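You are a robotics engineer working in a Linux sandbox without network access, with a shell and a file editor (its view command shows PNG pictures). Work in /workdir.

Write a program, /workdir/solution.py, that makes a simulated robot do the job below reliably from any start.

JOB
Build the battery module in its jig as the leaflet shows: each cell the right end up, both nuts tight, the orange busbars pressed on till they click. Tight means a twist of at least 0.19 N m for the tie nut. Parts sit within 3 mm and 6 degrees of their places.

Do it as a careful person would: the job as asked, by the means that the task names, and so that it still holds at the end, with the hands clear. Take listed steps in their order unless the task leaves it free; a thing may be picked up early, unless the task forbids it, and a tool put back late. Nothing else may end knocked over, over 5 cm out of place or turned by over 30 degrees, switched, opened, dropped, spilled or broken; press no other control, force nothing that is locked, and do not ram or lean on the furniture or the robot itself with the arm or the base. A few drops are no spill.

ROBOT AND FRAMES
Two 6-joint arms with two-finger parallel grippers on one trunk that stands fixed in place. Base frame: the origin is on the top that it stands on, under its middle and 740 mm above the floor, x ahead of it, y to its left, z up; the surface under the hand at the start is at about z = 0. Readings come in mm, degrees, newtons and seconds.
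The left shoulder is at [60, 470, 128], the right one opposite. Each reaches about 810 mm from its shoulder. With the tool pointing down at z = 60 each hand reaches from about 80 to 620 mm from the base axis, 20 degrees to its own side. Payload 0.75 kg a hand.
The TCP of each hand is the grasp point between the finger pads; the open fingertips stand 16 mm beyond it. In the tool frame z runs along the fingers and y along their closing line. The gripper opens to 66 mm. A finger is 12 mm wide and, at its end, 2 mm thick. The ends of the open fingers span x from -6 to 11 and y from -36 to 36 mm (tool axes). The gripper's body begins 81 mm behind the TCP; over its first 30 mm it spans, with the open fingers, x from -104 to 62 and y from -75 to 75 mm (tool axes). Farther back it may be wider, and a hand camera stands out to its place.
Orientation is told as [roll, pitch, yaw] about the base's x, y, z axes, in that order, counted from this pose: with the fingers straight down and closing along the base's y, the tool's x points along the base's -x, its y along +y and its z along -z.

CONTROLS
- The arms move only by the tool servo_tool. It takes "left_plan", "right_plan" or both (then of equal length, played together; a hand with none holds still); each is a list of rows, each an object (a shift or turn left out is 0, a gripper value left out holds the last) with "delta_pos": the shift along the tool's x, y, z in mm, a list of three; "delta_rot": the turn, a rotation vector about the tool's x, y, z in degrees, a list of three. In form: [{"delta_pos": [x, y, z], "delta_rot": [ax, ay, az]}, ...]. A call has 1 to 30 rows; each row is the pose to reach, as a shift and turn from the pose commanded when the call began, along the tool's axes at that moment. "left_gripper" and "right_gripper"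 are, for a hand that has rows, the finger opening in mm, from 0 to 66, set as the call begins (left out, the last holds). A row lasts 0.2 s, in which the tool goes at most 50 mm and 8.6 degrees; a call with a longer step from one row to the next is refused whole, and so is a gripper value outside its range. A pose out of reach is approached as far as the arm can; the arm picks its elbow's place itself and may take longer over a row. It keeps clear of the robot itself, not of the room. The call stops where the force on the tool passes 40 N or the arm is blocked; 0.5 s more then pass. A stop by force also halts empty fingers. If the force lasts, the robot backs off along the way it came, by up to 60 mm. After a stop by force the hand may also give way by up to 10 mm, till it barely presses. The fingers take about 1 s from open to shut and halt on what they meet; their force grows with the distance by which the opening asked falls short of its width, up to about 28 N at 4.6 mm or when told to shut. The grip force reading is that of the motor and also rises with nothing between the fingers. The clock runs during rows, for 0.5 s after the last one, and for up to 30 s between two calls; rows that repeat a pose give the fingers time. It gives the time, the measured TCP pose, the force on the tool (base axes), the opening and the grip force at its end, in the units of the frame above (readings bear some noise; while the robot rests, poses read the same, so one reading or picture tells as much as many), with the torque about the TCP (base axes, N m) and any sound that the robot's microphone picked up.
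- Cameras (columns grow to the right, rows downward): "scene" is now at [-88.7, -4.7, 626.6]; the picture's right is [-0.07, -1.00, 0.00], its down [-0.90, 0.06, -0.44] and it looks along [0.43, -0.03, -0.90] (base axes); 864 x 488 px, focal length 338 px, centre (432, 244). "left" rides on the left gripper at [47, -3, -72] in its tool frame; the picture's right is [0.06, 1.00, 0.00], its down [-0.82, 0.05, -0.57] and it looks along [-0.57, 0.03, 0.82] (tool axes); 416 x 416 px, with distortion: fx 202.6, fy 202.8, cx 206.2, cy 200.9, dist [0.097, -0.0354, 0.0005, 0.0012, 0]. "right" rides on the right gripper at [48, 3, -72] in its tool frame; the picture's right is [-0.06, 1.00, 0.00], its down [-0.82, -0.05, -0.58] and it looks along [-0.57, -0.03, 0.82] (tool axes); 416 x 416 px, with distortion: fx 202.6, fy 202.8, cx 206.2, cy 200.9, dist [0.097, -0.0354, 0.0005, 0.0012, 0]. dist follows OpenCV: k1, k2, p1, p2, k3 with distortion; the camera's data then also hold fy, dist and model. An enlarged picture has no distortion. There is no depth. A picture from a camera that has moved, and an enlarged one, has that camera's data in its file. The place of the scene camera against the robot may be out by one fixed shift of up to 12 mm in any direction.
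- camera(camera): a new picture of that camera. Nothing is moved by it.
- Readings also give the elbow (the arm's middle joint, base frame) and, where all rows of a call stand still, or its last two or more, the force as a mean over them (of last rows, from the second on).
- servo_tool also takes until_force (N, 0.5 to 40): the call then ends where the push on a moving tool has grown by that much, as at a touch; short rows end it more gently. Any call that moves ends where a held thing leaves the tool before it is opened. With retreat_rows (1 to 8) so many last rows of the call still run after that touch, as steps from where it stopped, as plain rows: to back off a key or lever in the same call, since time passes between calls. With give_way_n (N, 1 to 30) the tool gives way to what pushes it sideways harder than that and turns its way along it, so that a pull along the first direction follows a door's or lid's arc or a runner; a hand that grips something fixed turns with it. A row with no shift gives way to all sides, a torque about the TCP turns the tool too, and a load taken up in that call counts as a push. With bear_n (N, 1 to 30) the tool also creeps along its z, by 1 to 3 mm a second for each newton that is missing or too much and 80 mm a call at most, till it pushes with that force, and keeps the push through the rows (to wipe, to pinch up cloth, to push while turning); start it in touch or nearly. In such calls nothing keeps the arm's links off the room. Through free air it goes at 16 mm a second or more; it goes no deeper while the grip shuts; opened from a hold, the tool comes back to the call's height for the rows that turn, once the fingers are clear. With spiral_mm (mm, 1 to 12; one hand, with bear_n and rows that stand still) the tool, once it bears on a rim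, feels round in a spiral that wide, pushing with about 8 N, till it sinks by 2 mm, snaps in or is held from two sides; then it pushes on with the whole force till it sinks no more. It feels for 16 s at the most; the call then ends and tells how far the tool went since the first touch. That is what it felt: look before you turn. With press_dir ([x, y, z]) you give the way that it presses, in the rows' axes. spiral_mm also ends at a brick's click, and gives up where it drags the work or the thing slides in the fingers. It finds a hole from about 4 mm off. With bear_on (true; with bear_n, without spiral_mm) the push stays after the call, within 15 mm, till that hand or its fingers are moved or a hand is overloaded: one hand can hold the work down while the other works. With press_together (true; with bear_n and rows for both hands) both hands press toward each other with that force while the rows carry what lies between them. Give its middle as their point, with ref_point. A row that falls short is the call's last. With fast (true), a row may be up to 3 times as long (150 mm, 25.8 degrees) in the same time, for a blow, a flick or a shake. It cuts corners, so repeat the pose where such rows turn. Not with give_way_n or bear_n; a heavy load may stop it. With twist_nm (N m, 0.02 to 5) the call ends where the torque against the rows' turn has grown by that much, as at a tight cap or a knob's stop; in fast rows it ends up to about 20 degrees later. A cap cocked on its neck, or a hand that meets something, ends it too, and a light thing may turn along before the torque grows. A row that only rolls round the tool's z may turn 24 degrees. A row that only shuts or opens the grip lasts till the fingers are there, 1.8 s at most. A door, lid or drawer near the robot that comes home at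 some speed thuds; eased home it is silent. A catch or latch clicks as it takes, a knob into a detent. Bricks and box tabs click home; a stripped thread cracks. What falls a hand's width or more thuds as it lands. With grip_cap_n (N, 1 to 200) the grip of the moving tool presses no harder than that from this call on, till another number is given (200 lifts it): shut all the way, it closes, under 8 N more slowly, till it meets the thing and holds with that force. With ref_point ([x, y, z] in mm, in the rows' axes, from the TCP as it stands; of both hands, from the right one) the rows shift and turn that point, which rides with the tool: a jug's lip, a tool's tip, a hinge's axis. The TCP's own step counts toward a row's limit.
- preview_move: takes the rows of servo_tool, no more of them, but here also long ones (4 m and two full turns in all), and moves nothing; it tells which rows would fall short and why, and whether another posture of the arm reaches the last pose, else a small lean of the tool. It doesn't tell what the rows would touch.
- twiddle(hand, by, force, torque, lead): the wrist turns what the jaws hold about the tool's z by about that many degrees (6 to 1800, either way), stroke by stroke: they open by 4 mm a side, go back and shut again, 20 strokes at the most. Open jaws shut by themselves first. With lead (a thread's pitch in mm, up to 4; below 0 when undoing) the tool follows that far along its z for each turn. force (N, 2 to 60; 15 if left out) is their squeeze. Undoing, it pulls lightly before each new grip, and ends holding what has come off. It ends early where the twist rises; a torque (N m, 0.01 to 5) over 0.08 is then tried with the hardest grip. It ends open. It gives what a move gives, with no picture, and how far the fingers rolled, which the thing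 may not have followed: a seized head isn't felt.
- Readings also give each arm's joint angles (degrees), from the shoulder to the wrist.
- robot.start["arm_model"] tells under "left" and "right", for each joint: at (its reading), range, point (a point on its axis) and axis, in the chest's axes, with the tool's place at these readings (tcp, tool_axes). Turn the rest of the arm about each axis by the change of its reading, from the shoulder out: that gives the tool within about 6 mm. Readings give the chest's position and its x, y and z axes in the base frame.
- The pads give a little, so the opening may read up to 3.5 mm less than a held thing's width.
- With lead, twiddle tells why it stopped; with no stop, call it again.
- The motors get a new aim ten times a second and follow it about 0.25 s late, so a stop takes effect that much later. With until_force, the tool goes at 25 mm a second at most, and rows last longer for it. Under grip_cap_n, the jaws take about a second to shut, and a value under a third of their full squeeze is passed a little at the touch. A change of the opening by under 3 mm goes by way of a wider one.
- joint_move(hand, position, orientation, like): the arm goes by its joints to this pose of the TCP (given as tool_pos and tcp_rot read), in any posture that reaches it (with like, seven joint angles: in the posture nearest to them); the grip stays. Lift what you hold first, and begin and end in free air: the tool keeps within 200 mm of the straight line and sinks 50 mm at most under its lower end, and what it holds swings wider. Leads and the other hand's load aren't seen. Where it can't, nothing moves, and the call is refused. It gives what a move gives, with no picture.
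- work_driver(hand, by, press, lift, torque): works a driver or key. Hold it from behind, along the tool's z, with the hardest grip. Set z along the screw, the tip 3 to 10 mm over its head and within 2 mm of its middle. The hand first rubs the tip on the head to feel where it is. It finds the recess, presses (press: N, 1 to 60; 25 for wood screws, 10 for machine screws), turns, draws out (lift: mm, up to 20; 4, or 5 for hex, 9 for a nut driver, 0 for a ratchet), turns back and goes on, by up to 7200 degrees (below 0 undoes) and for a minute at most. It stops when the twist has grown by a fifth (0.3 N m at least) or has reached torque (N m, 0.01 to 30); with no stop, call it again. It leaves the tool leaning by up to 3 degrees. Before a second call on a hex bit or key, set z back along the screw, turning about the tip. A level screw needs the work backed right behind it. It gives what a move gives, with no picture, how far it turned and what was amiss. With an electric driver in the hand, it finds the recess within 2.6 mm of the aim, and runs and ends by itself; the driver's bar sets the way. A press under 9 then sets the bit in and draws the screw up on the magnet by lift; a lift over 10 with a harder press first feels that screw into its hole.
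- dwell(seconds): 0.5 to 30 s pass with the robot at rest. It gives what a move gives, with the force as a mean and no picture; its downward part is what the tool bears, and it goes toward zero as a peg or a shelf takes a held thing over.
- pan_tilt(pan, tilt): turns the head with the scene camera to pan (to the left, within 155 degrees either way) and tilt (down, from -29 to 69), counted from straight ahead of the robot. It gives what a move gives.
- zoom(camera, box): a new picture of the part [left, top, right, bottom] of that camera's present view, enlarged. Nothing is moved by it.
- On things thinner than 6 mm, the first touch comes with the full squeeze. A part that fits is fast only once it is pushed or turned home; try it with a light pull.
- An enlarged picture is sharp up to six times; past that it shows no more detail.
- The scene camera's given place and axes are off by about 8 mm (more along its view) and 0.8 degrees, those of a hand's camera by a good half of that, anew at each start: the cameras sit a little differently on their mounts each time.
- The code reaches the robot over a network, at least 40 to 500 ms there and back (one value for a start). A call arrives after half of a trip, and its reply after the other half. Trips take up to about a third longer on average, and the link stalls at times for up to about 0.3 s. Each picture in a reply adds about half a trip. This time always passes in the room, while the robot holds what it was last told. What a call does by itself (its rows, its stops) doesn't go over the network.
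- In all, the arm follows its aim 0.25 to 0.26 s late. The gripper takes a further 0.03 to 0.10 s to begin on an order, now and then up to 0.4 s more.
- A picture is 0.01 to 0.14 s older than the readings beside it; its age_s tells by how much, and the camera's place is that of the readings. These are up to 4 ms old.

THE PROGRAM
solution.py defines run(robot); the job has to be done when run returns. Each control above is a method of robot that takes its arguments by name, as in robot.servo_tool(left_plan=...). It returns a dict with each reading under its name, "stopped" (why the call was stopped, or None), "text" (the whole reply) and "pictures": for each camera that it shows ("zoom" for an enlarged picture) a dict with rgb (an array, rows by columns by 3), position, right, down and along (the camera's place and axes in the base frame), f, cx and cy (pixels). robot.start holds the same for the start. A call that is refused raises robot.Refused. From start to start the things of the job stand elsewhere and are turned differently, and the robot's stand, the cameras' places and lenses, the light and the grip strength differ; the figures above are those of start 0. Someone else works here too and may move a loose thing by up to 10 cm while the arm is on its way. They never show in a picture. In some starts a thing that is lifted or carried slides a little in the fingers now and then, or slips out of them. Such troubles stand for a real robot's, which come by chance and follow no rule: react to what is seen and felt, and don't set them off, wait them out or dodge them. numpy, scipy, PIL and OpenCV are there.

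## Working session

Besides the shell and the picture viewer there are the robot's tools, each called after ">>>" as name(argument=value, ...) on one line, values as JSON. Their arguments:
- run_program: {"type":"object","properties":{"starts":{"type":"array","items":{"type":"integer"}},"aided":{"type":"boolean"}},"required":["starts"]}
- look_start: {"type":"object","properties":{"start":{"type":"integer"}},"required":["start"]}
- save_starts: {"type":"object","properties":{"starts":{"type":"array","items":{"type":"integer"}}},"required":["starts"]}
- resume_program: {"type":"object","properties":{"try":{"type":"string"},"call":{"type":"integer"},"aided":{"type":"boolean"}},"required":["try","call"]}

Start 0 reads:
t: 0.0
left_tool_pos: [336.3, 249.4, 243.6]
left_tcp_rot: [0.4, 0.4, -0.1]
left_force: [-0.2, -0.2, 0.1]
left_moment: [-0.01, 0.06, -0.01]
left_grip_width: 66.1
left_grasp_force: 0.0
left_joint angles: [38.6, -0.7, 0.0, 87.9, 0.0, 93.4, 38.5]
left_elbow: [104.7, 433.5, 428.7]
right_tool_pos: [290.0, -8.7, 213.9]
right_tcp_rot: [-0.8, 0.4, 0.1]
right_force: [-0.4, 0.0, -0.2]
right_moment: [0.04, 0.02, 0.0]
right_grip_width: 66.0
right_grasp_force: 0.0
right_joint angles: [63.5, 37.7, 0.0, 35.9, 0.0, 107.3, 63.4]
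right_elbow: [161.2, -264.2, 327.6]
chest position: [0.1, 0.1, 127.9]
chest axes: [[1.0, -0.0002, 0.0], [0.0002, 1.0, 0.0], [0.0, 0.0, 1.0]]
head pan, tilt: [-3.8, 64.2]
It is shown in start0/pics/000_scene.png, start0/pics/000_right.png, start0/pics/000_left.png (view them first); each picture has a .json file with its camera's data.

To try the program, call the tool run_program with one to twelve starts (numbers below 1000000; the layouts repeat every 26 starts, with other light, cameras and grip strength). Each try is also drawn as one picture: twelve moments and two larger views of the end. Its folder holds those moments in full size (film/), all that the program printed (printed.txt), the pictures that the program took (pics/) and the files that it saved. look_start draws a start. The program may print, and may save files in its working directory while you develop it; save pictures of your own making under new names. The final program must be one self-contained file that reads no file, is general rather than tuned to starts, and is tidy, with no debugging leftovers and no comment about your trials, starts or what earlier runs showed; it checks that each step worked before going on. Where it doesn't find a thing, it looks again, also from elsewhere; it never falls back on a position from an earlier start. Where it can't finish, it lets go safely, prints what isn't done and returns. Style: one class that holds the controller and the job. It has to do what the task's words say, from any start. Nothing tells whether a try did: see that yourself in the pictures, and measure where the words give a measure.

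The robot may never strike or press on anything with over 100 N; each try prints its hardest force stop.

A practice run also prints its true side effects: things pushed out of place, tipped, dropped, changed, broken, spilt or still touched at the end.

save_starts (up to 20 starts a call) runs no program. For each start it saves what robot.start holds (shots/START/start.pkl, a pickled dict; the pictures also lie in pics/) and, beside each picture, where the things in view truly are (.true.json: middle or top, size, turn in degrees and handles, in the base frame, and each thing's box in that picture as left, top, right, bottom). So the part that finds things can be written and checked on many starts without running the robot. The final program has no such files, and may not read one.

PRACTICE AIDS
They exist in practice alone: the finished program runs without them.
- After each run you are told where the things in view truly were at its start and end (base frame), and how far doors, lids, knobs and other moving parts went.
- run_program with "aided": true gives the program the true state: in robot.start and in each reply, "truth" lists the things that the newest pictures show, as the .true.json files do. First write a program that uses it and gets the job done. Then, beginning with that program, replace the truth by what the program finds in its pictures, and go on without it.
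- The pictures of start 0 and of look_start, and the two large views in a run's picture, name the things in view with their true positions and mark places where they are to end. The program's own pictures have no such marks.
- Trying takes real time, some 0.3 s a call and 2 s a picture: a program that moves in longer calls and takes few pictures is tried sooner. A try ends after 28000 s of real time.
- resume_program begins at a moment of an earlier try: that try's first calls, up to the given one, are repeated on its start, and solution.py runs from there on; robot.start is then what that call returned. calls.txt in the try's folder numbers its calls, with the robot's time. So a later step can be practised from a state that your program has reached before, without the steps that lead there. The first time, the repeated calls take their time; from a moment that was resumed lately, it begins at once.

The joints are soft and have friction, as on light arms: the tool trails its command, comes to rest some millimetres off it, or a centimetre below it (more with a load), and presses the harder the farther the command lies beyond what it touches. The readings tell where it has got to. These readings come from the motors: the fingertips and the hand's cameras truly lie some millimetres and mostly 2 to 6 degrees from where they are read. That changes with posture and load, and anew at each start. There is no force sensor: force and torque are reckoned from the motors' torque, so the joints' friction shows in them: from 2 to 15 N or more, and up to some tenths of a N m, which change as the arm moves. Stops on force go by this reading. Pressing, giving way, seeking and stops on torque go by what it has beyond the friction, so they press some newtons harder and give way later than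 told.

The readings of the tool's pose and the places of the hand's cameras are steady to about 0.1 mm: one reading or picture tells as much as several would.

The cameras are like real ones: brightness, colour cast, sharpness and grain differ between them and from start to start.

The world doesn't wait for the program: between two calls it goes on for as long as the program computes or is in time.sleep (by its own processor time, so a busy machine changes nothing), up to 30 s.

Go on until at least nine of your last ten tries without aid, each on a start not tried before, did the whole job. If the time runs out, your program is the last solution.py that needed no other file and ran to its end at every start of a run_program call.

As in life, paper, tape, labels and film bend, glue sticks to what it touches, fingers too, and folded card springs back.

```bash
cd /workdir; ls -laR . | head -50; cat start0/pics/*.json; nproc; free -g; python3 -c "import cv2, scipy, numpy; print(cv2.__version__, scipy.__version__, numpy.__version__)"
```

```text
.:
total 16
drwxr-xr-x  4 agent agent 4096 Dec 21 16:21 .
drwxr-xr-x 22 root  root  4096 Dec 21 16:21 ..
drwxr-xr-x  2 agent agent 4096 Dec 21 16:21 pics
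drwxr-xr-x  3 agent agent 4096 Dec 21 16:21 start0

./pics:
total 8
drwxr-xr-x 2 agent agent 4096 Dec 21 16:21 .
drwxr-xr-x 4 agent agent 4096 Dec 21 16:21 ..

./start0:
total 12
drwxr-xr-x 3 agent agent 4096 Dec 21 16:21 .
drwxr-xr-x 4 agent agent 4096 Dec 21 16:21 ..
drwxr-xr-x 2 agent agent 4096 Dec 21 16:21 pics

./start0/pics:
total 992
drwxr-xr-x 2 agent agent   4096 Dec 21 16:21 .
drwxr-xr-x 3 agent agent   4096 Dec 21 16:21 ..
-rw-r--r-- 1 agent agent    271 Jan  1  1970 000_left.json
-rw-r--r-- 1 agent agent 224381 Jan  1  1970 000_left.png
-rw-r--r-- 1 agent agent    273 Jan  1  1970 000_right.json
-rw-r--r-- 1 agent agent 227372 Jan  1  1970 000_right.png
-rw-r--r-- 1 agent agent    195 Jan  1  1970 000_scene.json
-rw-r--r-- 1 agent agent 539032 Jan  1  1970 000_scene.png
{"position": [288.4, 245.7, 315.0], "right": [-0.0582, 0.9983, 0.0062], "down": [0.8206, 0.0443, 0.5698], "along": [0.5686, 0.0382, -0.8217], "f": 202.6, "cx": 206.2, "cy": 200.9, "fy": 202.8, "dist": [0.097, -0.0354, 0.0005, 0.0012, 0], "model": "radial", "age_s": 0.04}{"position": [242.7, -5.2, 285.6], "right": [0.0585, 0.9982, -0.0143], "down": [0.8204, -0.0398, 0.5703], "along": [0.5687, -0.0451, -0.8213], "f": 202.6, "cx": 206.2, "cy": 200.9, "fy": 202.8, "dist": [0.097, -0.0354, 0.0005, 0.0012, 0], "model": "radial", "age_s": 0.041}{"position": [-88.7, -4.7, 626.6], "right": [-0.0672, -0.9977, 0.0], "down": [-0.8983, 0.0605, -0.4351], "along": [0.4341, -0.0292, -0.9004], "f": 338.3, "cx": 432.0, "cy": 244.0, "age_s": 0.039}2
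               total        used        free      shared  buff/cache   available
Mem:               3           0           3           0           0           3
Swap:              0           0           0
4.12.0 1.16.1 2.3.5
```

View /workdir/start0/pics/000_scene.png

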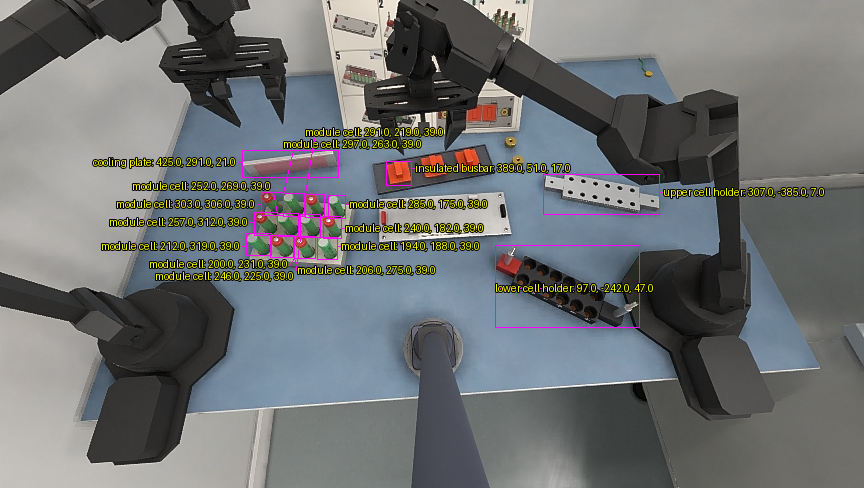

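View /workdir/start0/pics/000_right.png

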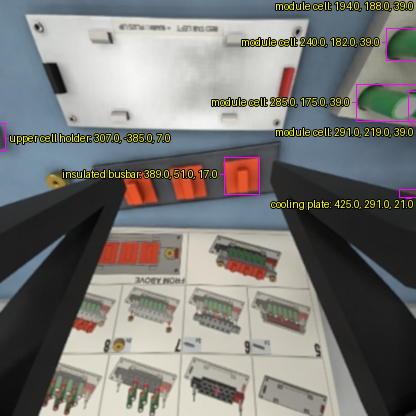

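View /workdir/start0/pics/000_left.png

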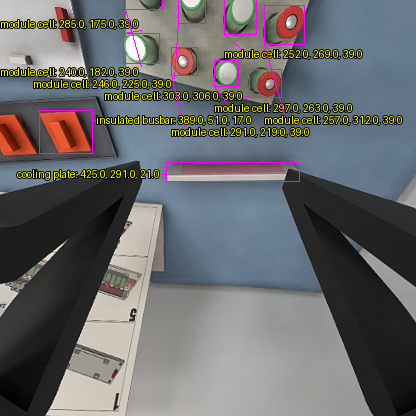

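>>> save_starts(starts=[0,1,2,3,4,5,6,7,8,9,10,11,12])

```text
shots/0: start.pkl, pics/000_scene.true.json, pics/000_right.true.json, pics/000_left.true.json
shots/1: start.pkl, pics/000_scene.true.json, pics/000_right.true.json, pics/000_left.true.json
shots/2: start.pkl, pics/000_scene.true.json, pics/000_right.true.json, pics/000_left.true.json
shots/3: start.pkl, pics/000_scene.true.json, pics/000_right.true.json, pics/000_left.true.json
shots/4: start.pkl, pics/000_scene.true.json, pics/000_right.true.json, pics/000_left.true.json
shots/5: start.pkl, pics/000_scene.true.json, pics/000_right.true.json, pics/000_left.true.json
shots/6: start.pkl, pics/000_scene.true.json, pics/000_right.true.json, pics/000_left.true.json
shots/7: start.pkl, pics/000_scene.true.json, pics/000_right.true.json, pics/000_left.true.json
shots/8: start.pkl, pics/000_scene.true.json, pics/000_right.true.json, pics/000_left.true.json
shots/9: start.pkl, pics/000_scene.true.json, pics/000_right.true.json, pics/000_left.true.json
shots/10: start.pkl, pics/000_scene.true.json, pics/000_right.true.json, pics/000_left.true.json
shots/11: start.pkl, pics/000_scene.true.json, pics/000_right.true.json, pics/000_left.true.json
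shots/12: start.pkl, pics/000_scene.true.json, pics/000_right.true.json, pics/000_left.true.json
```

```bash
cd /workdir; ls -R shots | head -40; cat shots/0/pics/*scene*.true.json
```

```text
shots:
0
1
10
11
12
2
3
4
5
6
7
8
9

shots/0:
pics
start.pkl

shots/0/pics:
000_left.json
000_left.png
000_left.true.json
000_right.json
000_right.png
000_right.true.json
000_scene.json
000_scene.png
000_scene.true.json

shots/1:
pics
start.pkl

shots/1/pics:
000_left.json
000_left.png
000_left.true.json
000_right.json
000_right.png
{"time_s": 0.0, "things": [{"name": "lower cell holder", "centre": [97.0, -242.0, 47.0], "size": [240.0, 61.0, 93.0], "yaw": -122.0, "tilt": 0, "foot_top_z": [0.0, 93.0], "box": [495, 245, 639, 327]}, {"name": "cooling plate", "centre": [425.0, 291.0, 21.0], "size": [197.0, 12.0, 42.0], "yaw": 95.0, "tilt": 0, "foot_top_z": [0.0, 42.0], "box": [242, 150, 338, 177]}, {"name": "upper cell holder", "centre": [307.0, -385.0, 7.0], "size": [240.0, 61.0, 14.0], "yaw": -107.0, "tilt": 0, "foot_top_z": [0.0, 14.0], "box": [543, 174, 659, 214]}, {"name": "module cell", "centre": [252.0, 269.0, 39.0], "size": [21.0, 21.0, 70.0], "yaw": -98.0, "tilt": 180, "foot_top_z": [4.0, 74.0], "box": [277, 213, 298, 236]}, {"name": "module cell", "centre": [212.0, 319.0, 39.0], "size": [21.0, 21.0, 70.0], "yaw": -51.0, "tilt": 180, "foot_top_z": [4.0, 74.0], "box": [246, 233, 271, 255]}, {"name": "module cell", "centre": [200.0, 231.0, 39.0], "size": [21.0, 21.0, 70.0], "yaw": -4.0, "tilt": 0, "foot_top_z": [4.0, 74.0], "box": [294, 236, 315, 258]}, {"name": "module cell", "centre": [303.0, 306.0, 39.0], "size": [21.0, 21.0, 70.0], "yaw": 43.0, "tilt": 0, "foot_top_z": [4.0, 74.0], "box": [261, 192, 283, 215]}, {"name": "module cell", "centre": [285.0, 175.0, 39.0], "size":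 [21.0, 21.0, 70.0], "yaw": 90.0, "tilt": 180, "foot_top_z": [4.0, 74.0], "box": [328, 195, 345, 218]}, {"name": "module cell", "centre": [194.0, 188.0, 39.0], "size": [21.0, 21.0, 70.0], "yaw": 137.0, "tilt": 180, "foot_top_z": [4.0, 74.0], "box": [317, 237, 337, 259]}, {"name": "module cell", "centre": [240.0, 182.0, 39.0], "size": [21.0, 21.0, 70.0], "yaw": -176.0, "tilt": 0, "foot_top_z": [4.0, 74.0], "box": [323, 216, 341, 238]}, {"name": "module cell", "centre": [206.0, 275.0, 39.0], "size": [21.0, 21.0, 70.0], "yaw": -129.0, "tilt": 0, "foot_top_z": [4.0, 74.0], "box": [270, 235, 293, 257]}, {"name": "module cell", "centre": [246.0, 225.0, 39.0], "size": [21.0, 21.0, 70.0], "yaw": -82.0, "tilt": 180, "foot_top_z": [4.0, 74.0], "box": [300, 214, 320, 237]}, {"name": "module cell", "centre": [297.0, 263.0, 39.0], "size": [21.0, 21.0, 70.0], "yaw": -35.0, "tilt": 180, "foot_top_z": [4.0, 74.0], "box": [283, 193, 304, 216]}, {"name": "module cell", "centre": [257.0, 312.0, 39.0], "size": [21.0, 21.0, 70.0], "yaw": 12.0, "tilt": 0, "foot_top_z": [4.0, 74.0], "box": [254, 212, 277, 235]}, {"name": "module cell", "centre": [291.0, 219.0, 39.0], "size": [21.0, 21.0, 70.0], "yaw": 59.0, "tilt": 0, "foot_top_z": [4.0, 74.0], "box": [305, 194, 324, 217]}, {"name": "insulated busbar", "centre": [389.0, 51.0, 17.0], "size": [48.0, 54.0, 24.0], "yaw": -81.0, "tilt": 0, "foot_top_z": [5.0, 29.0], "box": [386, 161, 411, 185]}]}
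```

```bash
cd /workdir; python3 -c "
import pickle
d=pickle.load(open('shots/0/start.pkl','rb'))
for k,v in d.items():
    if k=='pictures':
        for c,p in v.items(): print(c,{a:(b if a!='rgb' else b.shape) for a,b in p.items()})
    else: print(k,v)
"
python3 -c "
import pickle,numpy as np,cv2
ims=[pickle.load(open(f'shots/{i}/start.pkl','rb'))['pictures']['scene']['rgb'] for i in range(1,13)]
for k in range(2):
    m=np.vstack([np.hstack(ims[k*6+2*r:k*6+2*r+2]) for r in range(3)])
    cv2.imwrite(f'pics/m{k}.png',m[:,:,::-1])
"
```

```text
stopped None
text t: 0.0
left_tool_pos: [336.3, 249.4, 243.6]
left_tcp_rot: [0.4, 0.4, -0.1]
left_force: [-0.2, -0.2, 0.1]
left_moment: [-0.01, 0.06, -0.01]
left_grip_width: 66.1
left_grasp_force: 0.0
left_joint angles: [38.6, -0.7, 0.0, 87.9, 0.0, 93.4, 38.5]
left_elbow: [104.7, 433.5, 428.7]
right_tool_pos: [290.0, -8.7, 213.9]
right_tcp_rot: [-0.8, 0.4, 0.1]
right_force: [-0.4, 0.0, -0.2]
right_moment: [0.04, 0.02, 0.0]
right_grip_width: 66.0
right_grasp_force: 0.0
right_joint angles: [63.5, 37.7, 0.0, 35.9, 0.0, 107.3, 63.4]
right_elbow: [161.2, -264.2, 327.6]
chest position: [0.1, 0.1, 127.9]
chest axes: [[1.0, -0.0002, 0.0], [0.0002, 1.0, 0.0], [0.0, 0.0, 1.0]]
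head pan, tilt: [-3.8, 64.2]
t 0.0
left_tool_pos [336.3, 249.4, 243.6]
left_tcp_rot [0.4, 0.4, -0.1]
left_force [-0.2, -0.2, 0.1]
left_moment [-0.01, 0.06, -0.01]
left_grip_width 66.1
left_grasp_force 0.0
left_joint angles [38.6, -0.7, 0.0, 87.9, 0.0, 93.4, 38.5]
left_elbow [104.7, 433.5, 428.7]
right_tool_pos [290.0, -8.7, 213.9]
right_tcp_rot [-0.8, 0.4, 0.1]
right_force [-0.4, 0.0, -0.2]
right_moment [0.04, 0.02, 0.0]
right_grip_width 66.0
right_grasp_force 0.0
right_joint angles [63.5, 37.7, 0.0, 35.9, 0.0, 107.3, 63.4]
right_elbow [161.2, -264.2, 327.6]
chest position [0.1, 0.1, 127.9]
chest axes [[1.0, -0.0002, 0.0], [0.0002, 1.0, 0.0], [0.0, 0.0, 1.0]]
head pan, tilt [-3.8, 64.2]
scene {'position': array([-88.7,  -4.7, 626.6]), 'right': array([-0.0672, -0.9977,  0.    ]), 'down': array([-0.8983,  0.0605, -0.4351]), 'along': array([ 0.4341, -0.0292, -0.9004]), 'f': 338.3, 'cx': 432.0, 'cy': 244.0, 'age_s': 0.039, 'rgb': (488, 864, 3)}
right {'position': array([242.7,  -5.2, 285.6]), 'right': array([ 0.0585,  0.9982, -0.0143]), 'down': array([ 0.8204, -0.0398,  0.5703]), 'along': array([ 0.5687, -0.0451, -0.8213]), 'f': 202.6, 'cx': 206.2, 'cy': 200.9, 'fy': 202.8, 'dist': array([ 0.097 , -0.0354,  0.0005,  0.0012,  0.    ]), 'model': 'radial', 'age_s': 0.041, 'rgb': (416, 416, 3)}
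left {'position': array([288.4, 245.7, 315. ]), 'right': array([-0.0582,  0.9983,  0.0062]), 'down': array([0.8206, 0.0443, 0.5698]), 'along': array([ 0.5686,  0.0382, -0.8217]), 'f': 202.6, 'cx': 206.2, 'cy': 200.9, 'fy': 202.8, 'dist': array([ 0.097 , -0.0354,  0.0005,  0.0012,  0.    ]), 'model': 'radial', 'age_s': 0.04, 'rgb': (416, 416, 3)}
arm_model {'left': {'at': [38.62, -0.74, 0.0, 87.89, -0.02, 93.43, 38.49], 'range': [[-175.0, 175.0], [-104.0, 70.0], [0.0, 0.0], [2.0, 178.0], [-175.0, 175.0], [-105.0, 126.0], [-175.0, 175.0]], 'point': [[60.0, 470.0, -48.0], [60.0, 470.0, 0.0], [60.0, 470.0, 0.0], [103.5, 435.2, 300.8], [259.6, 310.6, 310.7], [337.6, 248.2, 315.7], [336.8, 248.9, 210.9]], 'axis': [[0.0, 0.0, -1.0], [0.6242, 0.7813, 0.0], [0.0, 0.0, 0.0], [0.6242, 0.7813, 0.0], [-0.7803, 0.6234, -0.0496], [0.6242, 0.7813, 0.0003], [0.0078, -0.0066, 0.9999]], 'slides': [False, False, False, False, False, False, False], 'tcp': [336.1, 249.5, 115.9], 'tool_axes': [[-1.0, 0.0015, 0.007], [0.0016, 1.0, 0.0066], [-0.007, 0.0066, -1.0]]}, 'right': {'at': [63.52, 37.73, 0.0, 35.88, 0.02, 107.25, 63.41], 'range': [[-175.0, 175.0], [-104.0, 70.0], [0.0, 0.0], [2.0, 178.0], [-175.0, 175.0], [-105.0, 126.0], [-175.0, 175.0]], 'point': [[60.0, -470.0, -48.0], [60.0, -470.0, 0.0], [60.0, -470.0, 0.0], [162.9, -263.5, 200.9], [248.4, -91.8, 257.3], [291.2, -5.9, 285.5], [290.4, -7.3, 180.8]], 'axis': [[0.0, 0.0, 1.0], [-0.8951, 0.4459, 0.0], [0.0, 0.0, 0.0], [-0.8951, 0.4459, 0.0], [0.4278, 0.8587, 0.2822], [-0.8951, 0.4458, 0.0004], [-0.0071, -0.0133, -0.9999]], 'slides': [False, False, False, False, False, False, False], 'tcp': [289.9, -8.6, 85.8], 'tool_axes': [[-1.0, -0.0011, 0.0063], [-0.0012, 0.9999, -0.0133], [-0.0063, -0.0133, -0.9999]]}}
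```

View /workdir/pics/m0.png

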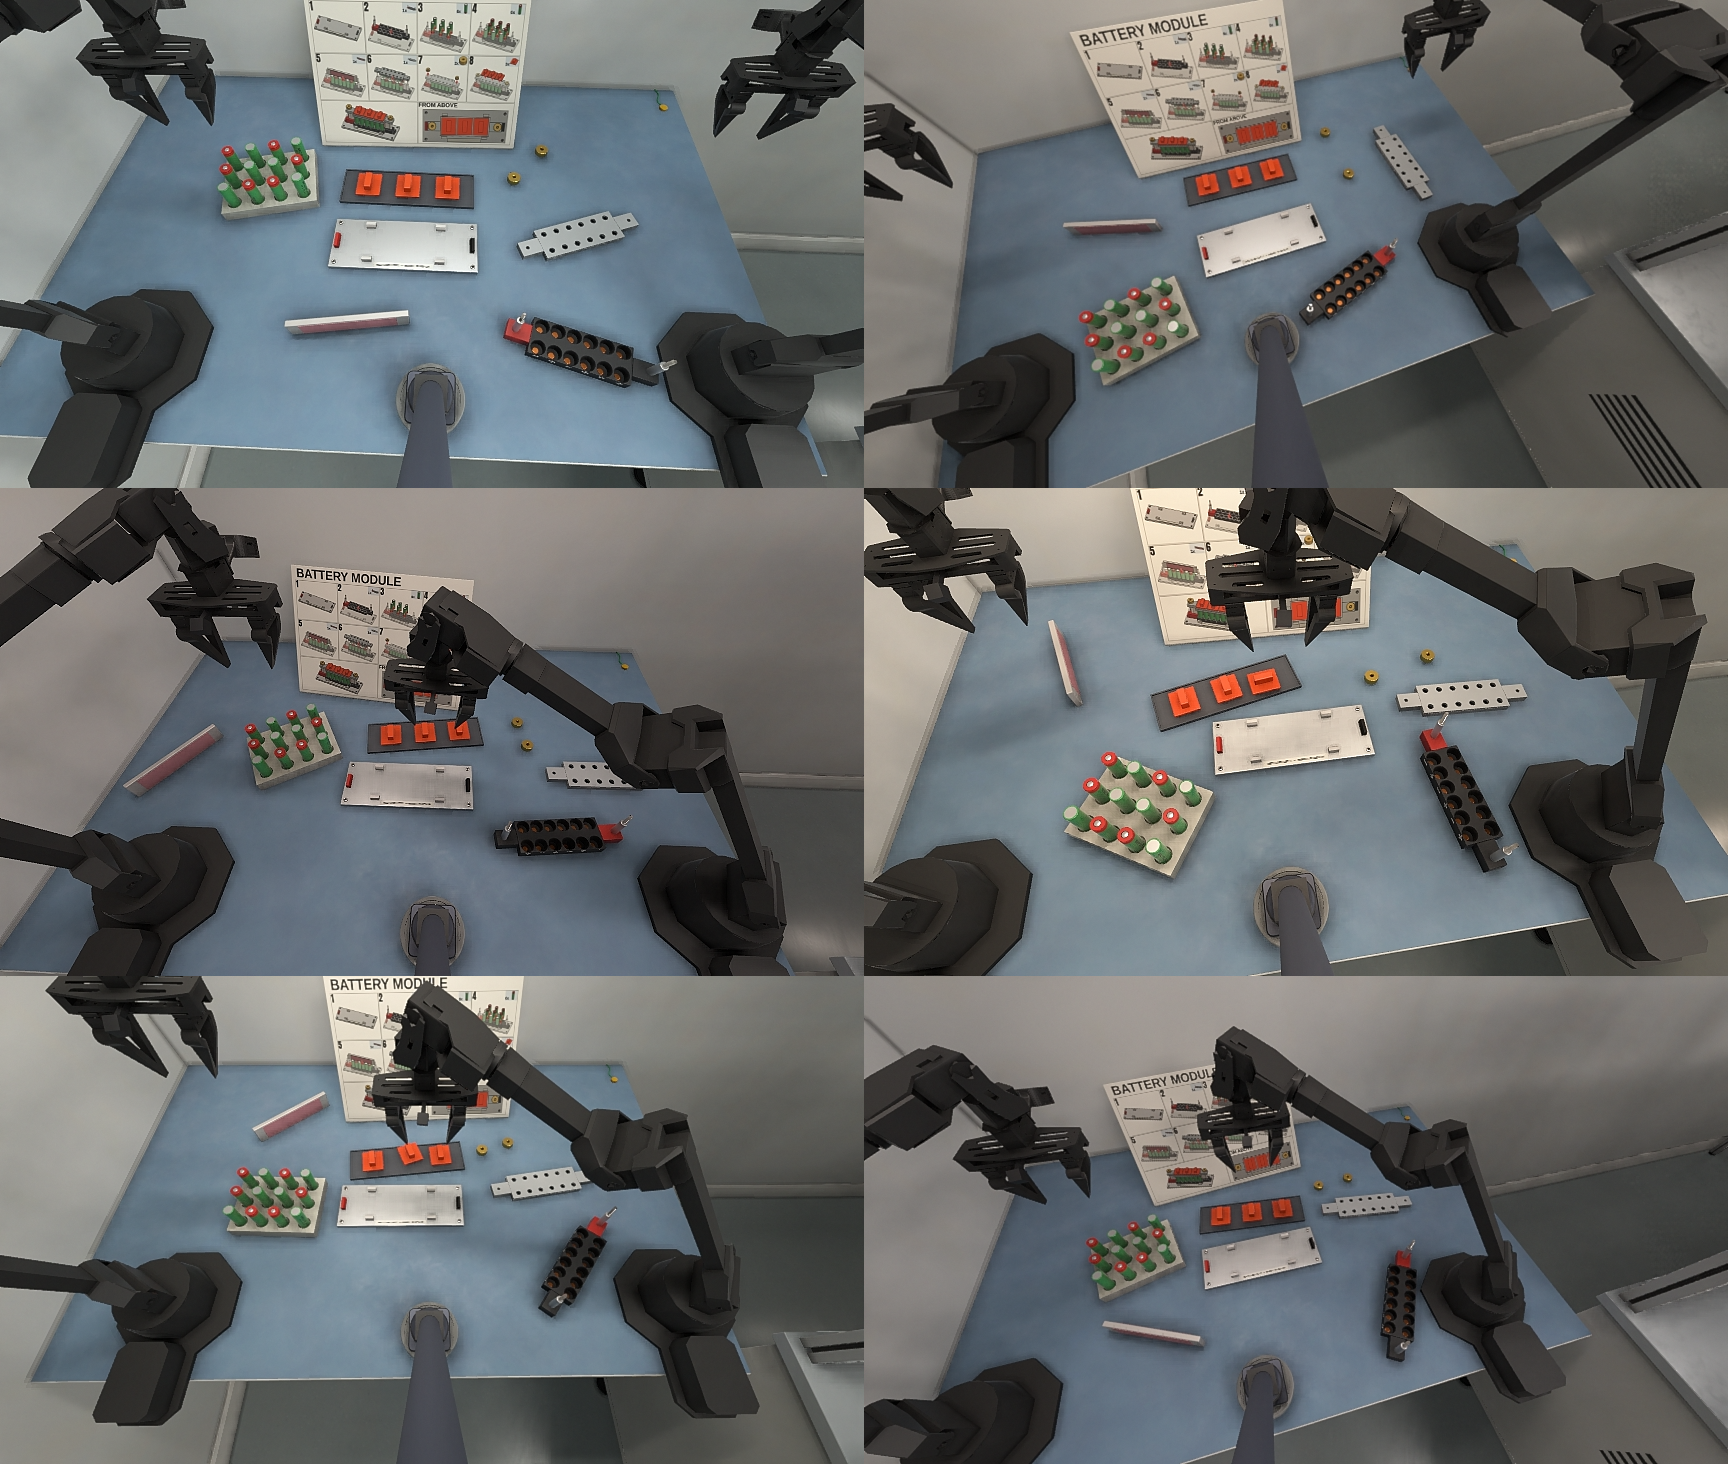

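```bash
cd /workdir; cat > solution.py <<'EOF'
import numpy as np, cv2
def run(robot):
    s=robot.start
    print(s.get('truth'))
    r=robot.pan_tilt(pan=0,tilt=35)
    print(r['text']); print(r.keys())
    r=robot.camera(camera='scene')
    print(r['text']); print(r.keys())
    p=r['pictures']['scene']
    def proj(P):
        d=np.array(P)-p['position']
        return np.array([d@p['right'],d@p['down']])/(d@p['along'])*p['f']+[p['cx'],p['cy']]
    u=proj([560,0,130]); print(u)
    for dy in (-70,-20,30):
        for dx in (-120,-40,40):
            z=robot.zoom(camera='scene',box=[int(u[0]+dx),int(u[1]+dy-10),int(u[0]+dx+90),int(u[1]+dy+60)])
            print(z['text'], {k:(v if k!='rgb' else v.shape) for k,v in z['pictures']['zoom'].items()})
    print(z.get('truth'))
EOF
```

```text
(no output)
```

>>> run_program(starts=[1], aided=true)

```text
start 1: the program ran to its end; ended at 2 s after 11 calls; force stops 0; side effects: none; picture: runs/002_start1/film.png
truly, at the start (base frame, mm): lower cell holder middle [86.0, -235.0, 47.0], turned -106.0 degrees; cooling plate middle [115.0, 138.0, 21.0], turned -82.0 degrees; upper cell holder middle [308.0, -268.0, 7.0], turned 109.0 degrees; module cell middle [397.0, 362.0, 39.0], turned -77.0 degrees; module cell middle [342.0, 395.0, 39.0], turned -30.0 degrees; module cell middle [362.0, 309.0, 39.0], turned 17.0 degrees; module cell middle [431.0, 415.0, 39.0], turned 64.0 degrees; module cell middle [461.0, 287.0, 39.0], turned 111.0 degrees; module cell middle [371.0, 266.0, 39.0], turned 158.0 degrees; module cell middle [416.0, 276.0, 39.0], turned -155.0 degrees; module cell middle [352.0, 352.0, 39.0], turned -108.0 degrees; module cell middle [406.0, 319.0, 39.0], turned -61.0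 degrees; module cell middle [441.0, 372.0, 39.0], turned -14.0 degrees; module cell middle [387.0, 405.0, 39.0], turned 33.0 degrees; module cell middle [451.0, 329.0, 39.0], turned 80.0 degrees; insulated busbar middle [408.0, 143.0, 17.0], turned -91.0 degrees
truly, at the end (base frame, mm): upper cell holder middle [308.0, -268.0, 7.0], turned 109.0 degrees; module cell middle [397.0, 362.0, 39.0], turned -77.0 degrees; module cell middle [342.0, 395.0, 39.0], turned -30.0 degrees; module cell middle [362.0, 309.0, 39.0], turned 17.0 degrees; module cell middle [431.0, 415.0, 39.0], turned 64.0 degrees; module cell middle [461.0, 287.0, 39.0], turned 111.0 degrees; module cell middle [371.0, 266.0, 39.0], turned 158.0 degrees; module cell middle [416.0, 276.0, 39.0], turned -155.0 degrees; module cell middle [352.0, 352.0, 39.0], turned -108.0 degrees; module cell middle [406.0, 319.0, 39.0], turned -61.0 degrees; module cell middle [441.0, 372.0, 39.0], turned -14.0 degrees; module cell middle [387.0, 405.0, 39.0], turned 33.0 degrees; module cell middle [451.0, 329.0, 39.0], turned 80.0 degrees; insulated busbar middle [408.0, 143.0, 17.0], turned -91.0 degrees; insulated busbar middle [407.0, 63.0, 17.0], turned -91.0 degrees; insulated busbar middle [406.0, -17.0, 17.0], turned -91.0 degrees
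its own {'position': array([-5.35e+01, -2.00e-01,  6.73e+02]), 'right': array([-0.0015, -1.    ,  0.    ]), 'down': array([-0.5738,  0.0009, -0.819 ]), 'along': array([ 0.819 , -0.0013, -0.5738]), 'f': 2679.2, 'cx': -153.6, 'cy': -439.2, 'age_s': 0.032, 'rgb': (488, 864, 3)}
[{'name': 'upper cell holder', 'centre': [308.0, -268.0, 7.0], 'size': [240.0, 61.0, 14.0], 'yaw': 109.0, 'tilt': 0, 'foot_top_z': [0.0, 14.0]}, {'name': 'module cell', 'centre': [397.0, 362.0, 39.0], 'size': [21.0, 21.0, 70.0], 'yaw': -77.0, 'tilt': 180, 'foot_top_z': [4.0, 74.0]}, {'name': 'module cell', 'centre': [342.0, 395.0, 39.0], 'size': [21.0, 21.0, 70.0], 'yaw': -30.0, 'tilt': 180, 'foot_top_z': [4.0, 74.0]}, {'name': 'module cell', 'centre': [362.0, 309.0, 39.0], 'size': [21.0, 21.0, 70.0], 'yaw': 17.0, 'tilt': 0, 'foot_top_z': [4.0, 74.0]}, {'name': 'module cell', 'centre': [431.0, 415.0, 39.0], 'size': [21.0, 21.0, 70.0], 'yaw': 64.0, 'tilt': 0, 'foot_top_z': [4.0, 74.0]}, {'name': 'module cell', 'centre': [461.0, 287.0, 39.0], 'size': [21.0, 21.0, 70.0], 'yaw': 111.0, 'tilt': 180, 'foot_top_z': [4.0, 74.0]}, {'name': 'module cell', 'centre': [371.0, 266.0, 39.0], 'size': [21.0, 21.0, 70.0], 'yaw': 158.0, 'tilt': 180, 'foot_top_z': [4.0, 74.0]}, {'name': 'module cell', 'centre': [416.0, 276.0, 39.0], 'size': [21.0, 21.0, 70.0], 'yaw': -155.0, 'tilt': 0, 'foot_top_z': [4.0, 74.0]}, {'name': 'module cell', 'centre': [352.0, 352.0, 39.0], 'size': [21.0, 21.0, 70.0], 'yaw': -108.0, 'tilt': 0, 'foot_top_z': [4.0, 74.0]}, {'name': 'module cell', 'centre': [406.0, 319.0, 39.0], 'size': [21.0, 21.0, 70.0], 'yaw': -61.0, 'tilt': 180, 'foot_top_z': [4.0, 74.0]}, {'name': 'module cell', 'centre': [441.0, 372.0, 39.0], 'size': [21.0, 21.0, 70.0], 'yaw': -14.0, 'tilt': 180, 'foot_top_z': [4.0, 74.0]},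 {'name': 'module cell', 'centre': [387.0, 405.0, 39.0], 'size': [21.0, 21.0, 70.0], 'yaw': 33.0, 'tilt': 0, 'foot_top_z': [4.0, 74.0]}, {'name': 'module cell', 'centre': [451.0, 329.0, 39.0], 'size': [21.0, 21.0, 70.0], 'yaw': 80.0, 'tilt': 0, 'foot_top_z': [4.0, 74.0]}, {'name': 'insulated busbar', 'centre': [408.0, 143.0, 17.0], 'size': [48.0, 54.0, 24.0], 'yaw': -91.0, 'tilt': 0, 'foot_top_z': [5.0, 29.0]}, {'name': 'insulated busbar', 'centre': [407.0, 63.0, 17.0], 'size': [48.0, 54.0, 24.0], 'yaw': -91.0, 'tilt': 0, 'foot_top_z': [5.0, 29.0]}, {'name': 'insulated busbar', 'centre': [406.0, -17.0, 17.0], 'size': [48.0, 54.0, 24.0], 'yaw': -91.0, 'tilt': 0, 'foot_top_z': [5.0, 29.0]}]
```

View /workdir/pics/m1.png

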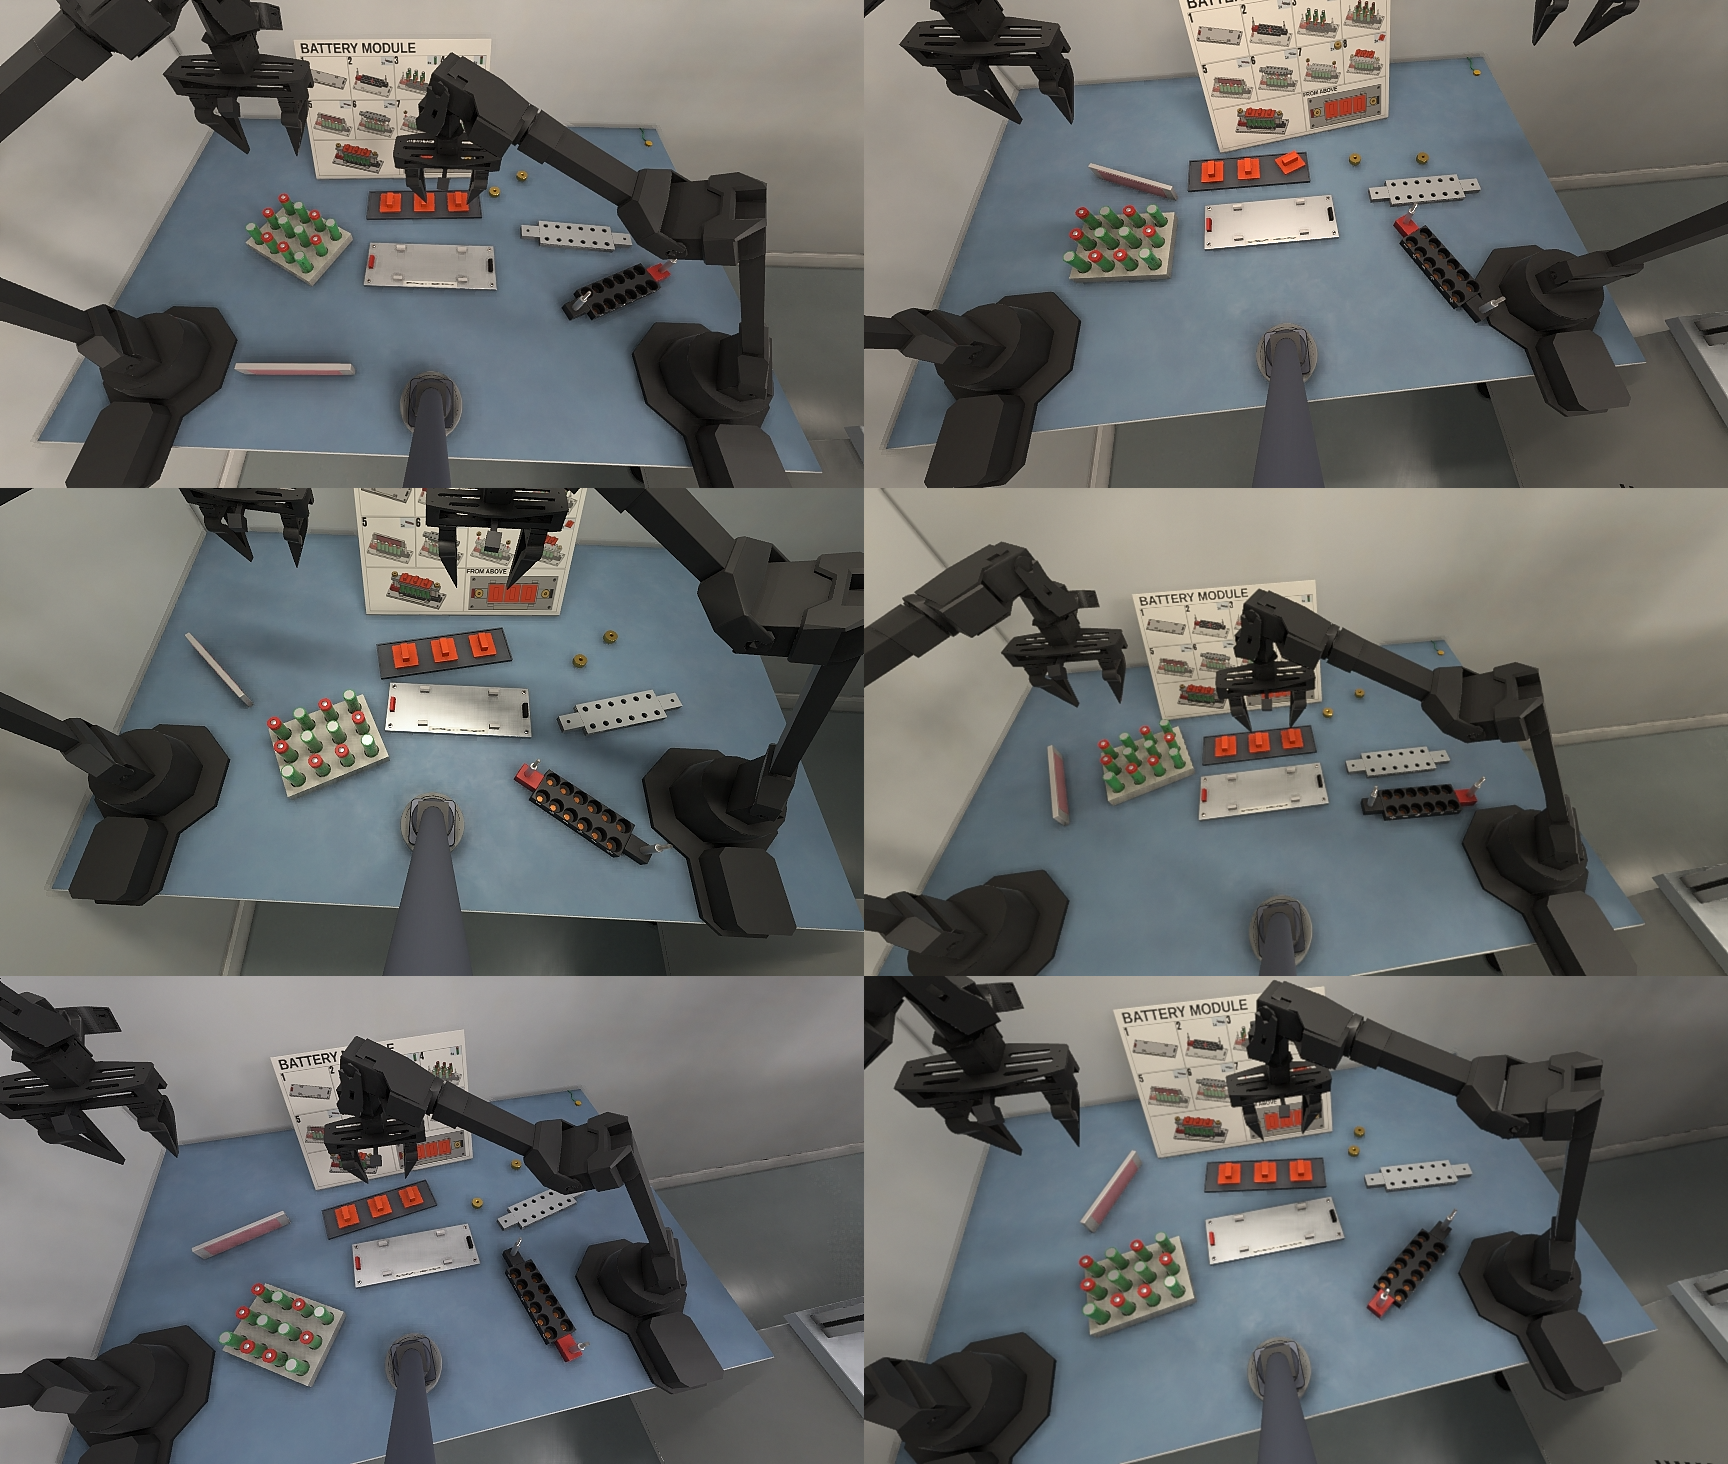

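```bash
cd /workdir; ls runs/002_start1 runs/002_start1/pics; cat runs/002_start1/calls.txt; grep -v "^\[{" runs/002_start1/printed.txt | cut -c1-400 | head -60
```

```text
runs/002_start1:
calls.txt
film
film.png
pics
printed.txt
solution.py

runs/002_start1/pics:
000_left.json
000_left.png
000_right.json
000_right.png
000_scene.json
000_scene.png
002_scene.json
002_scene.png
003_zoom.json
003_zoom.png
004_zoom.json
004_zoom.png
005_zoom.json
005_zoom.png
006_zoom.json
006_zoom.png
007_zoom.json
007_zoom.png
008_zoom.json
008_zoom.png
009_zoom.json
009_zoom.png
010_zoom.json
010_zoom.png
011_zoom.json
011_zoom.png
1 1.4 s pan_tilt
2 1.4 s camera
3 1.5 s zoom
4 1.6 s zoom
5 1.7 s zoom
6 1.8 s zoom
7 1.9 s zoom
8 2.0 s zoom
9 2.1 s zoom
10 2.2 s zoom
11 2.3 s zoom
t: 1.4
left_tool_pos: [348.5, 375.8, 237.9]
left_tcp_rot: [0.1, 0.5, 0.0]
left_force: [1.1, -0.3, 1.4]
left_moment: [0.11, 0.15, 0.02]
left_grip_width: 66.0
left_grasp_force: 0.0
left_joint angles: [18.0, -10.2, 0.0, 99.5, 0.1, 91.3, 18.0]
left_elbow: [66.3, 468.2, 433.1]
right_tool_pos: [396.1, -470.0, 205.0]
right_tcp_rot: [-0.1, 0.5, 0.2]
right_force: [-0.1, -0.1, 0.8]
right_moment: [-0.04, 0.08, -0.03]
right_grip_width: 66.0
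right_grasp_force: 0.0
right_joint angles: [0.1, -3.9, 0.0, 99.0, -0.1, 85.5, -0.2]
right_elbow: [99.5, -470.7, 430.2]
chest position: [-0.1, 0.1, 128.1]
chest axes: [[1.0, 0.0, 0.0], [0.0, 1.0, 0.0], [0.0, 0.0, 1.0]]
head pan, tilt: [-0.1, 35.0]
dict_keys(['stopped', 'text', 't', 'left_tool_pos', 'left_tcp_rot', 'left_force', 'left_moment', 'left_grip_width', 'left_grasp_force', 'left_joint angles', 'left_elbow', 'right_tool_pos', 'right_tcp_rot', 'right_force', 'right_moment', 'right_grip_width', 'right_grasp_force', 'right_joint angles', 'right_elbow', 'chest position', 'chest axes', 'head pan, tilt', 'truth', 'pictures'])
taken
dict_keys(['stopped', 'text', 'taken', 'truth', 'pictures'])
[431.47113466 287.75897702]
6.97 times; it has an f, cx and cy of its own {'position': array([-5.35e+01, -2.00e-01,  6.73e+02]), 'right': array([-0.0015, -1.    ,  0.    ]), 'down': array([-0.5738,  0.0009, -0.819 ]), 'along': array([ 0.819 , -0.0013, -0.5738]), 'f': 2679.2, 'cx': 961.8, 'cy': 257.9, 'age_s': 0.041, 'rgb': (488, 864, 3)}
6.97 times; it has an f, cx and cy of its own {'position': array([-5.35e+01, -2.00e-01,  6.73e+02]), 'right': array([-0.0015, -1.    ,  0.    ]), 'down': array([-0.5738,  0.0009, -0.819 ]), 'along': array([ 0.819 , -0.0013, -0.5738]), 'f': 2679.2, 'cx': 404.1, 'cy': 257.9, 'age_s': 0.042, 'rgb': (488, 864, 3)}
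6.97 times; it has an f, cx and cy of its own {'position': array([-5.35e+01, -2.00e-01,  6.73e+02]), 'right': array([-0.0015, -1.    ,  0.    ]), 'down': array([-0.5738,  0.0009, -0.819 ]), 'along': array([ 0.819 , -0.0013, -0.5738]), 'f': 2679.2, 'cx': -153.6, 'cy': 257.9, 'age_s': 0.042, 'rgb': (488, 864, 3)}
6.97 times; it has an f, cx and cy of its own {'position': array([-5.35e+01, -2.00e-01,  6.73e+02]), 'right': array([-0.0015, -1.    ,  0.    ]), 'down': array([-0.5738,  0.0009, -0.819 ]), 'along': array([ 0.819 , -0.0013, -0.5738]), 'f': 2679.2, 'cx': 961.8, 'cy': -90.6, 'age_s': 0.043, 'rgb': (488, 864, 3)}
6.97 times; it has an f, cx and cy of its own {'position': array([-5.35e+01, -2.00e-01,  6.73e+02]), 'right': array([-0.0015, -1.    ,  0.    ]), 'down': array([-0.5738,  0.0009, -0.819 ]), 'along': array([ 0.819 , -0.0013, -0.5738]), 'f': 2679.2, 'cx': 404.1, 'cy': -90.6, 'age_s': 0.02, 'rgb': (488, 864, 3)}
6.97 times; it has an f, cx and cy of its own {'position': array([-5.35e+01, -2.00e-01,  6.73e+02]), 'right': array([-0.0015, -1.    ,  0.    ]), 'down': array([-0.5738,  0.0009, -0.819 ]), 'along': array([ 0.819 , -0.0013, -0.5738]), 'f': 2679.2, 'cx': -153.6, 'cy': -90.6, 'age_s': 0.031, 'rgb': (488, 864, 3)}
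6.97 times; it has an f, cx and cy of its own {'position': array([-5.35e+01, -2.00e-01,  6.73e+02]), 'right': array([-0.0015, -1.    ,  0.    ]), 'down': array([-0.5738,  0.0009, -0.819 ]), 'along': array([ 0.819 , -0.0013, -0.5738]), 'f': 2679.2, 'cx': 961.8, 'cy': -439.2, 'age_s': 0.031, 'rgb': (488, 864, 3)}
6.97 times; it has an f, cx and cy of its own {'position': array([-5.35e+01, -2.00e-01,  6.73e+02]), 'right': array([-0.0015, -1.    ,  0.    ]), 'down': array([-0.5738,  0.0009, -0.819 ]), 'along': array([ 0.819 , -0.0013, -0.5738]), 'f': 2679.2, 'cx': 404.1, 'cy': -439.2, 'age_s': 0.021, 'rgb': (488, 864, 3)}
6.97 times; it has an f, cx and cy of its own {'position': array([-5.35e+01, -2.00e-01,  6.73e+02]), 'right': array([-0.0015, -1.    ,  0.    ]), 'down': array([-0.5738,  0.0009, -0.819 ]), 'along': array([ 0.819 , -0.0013, -0.5738]), 'f': 2679.2, 'cx': -153.6, 'cy': -439.2, 'age_s': 0.032, 'rgb': (488, 864, 3)}
```

View /workdir/runs/002_start1/pics/002_scene.png

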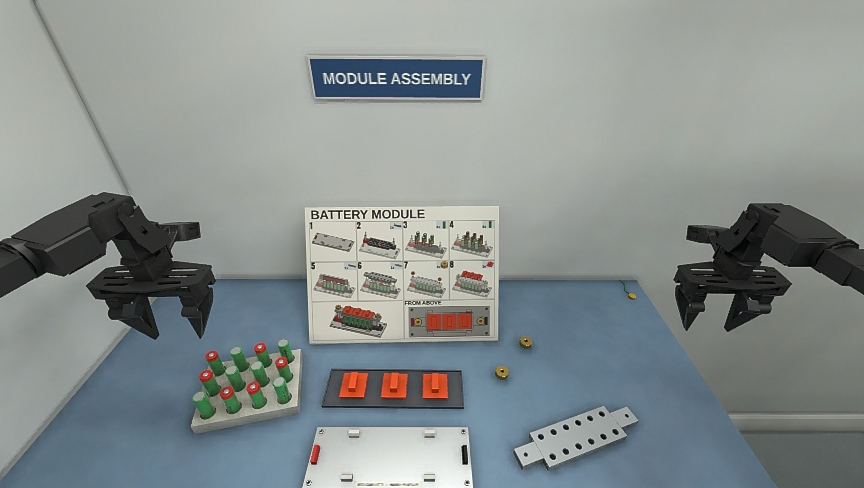

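```bash
cd /workdir; python3 -c "
import cv2,numpy as np
ims=[cv2.imread(f'runs/002_start1/pics/{i:03d}_zoom.png') for i in (3,4,6,7,9,10)]
m=np.vstack([np.hstack(ims[2*r:2*r+2]) for r in range(3)])
cv2.imwrite('pics/m.png',m)"
```

```text
(no output)
```

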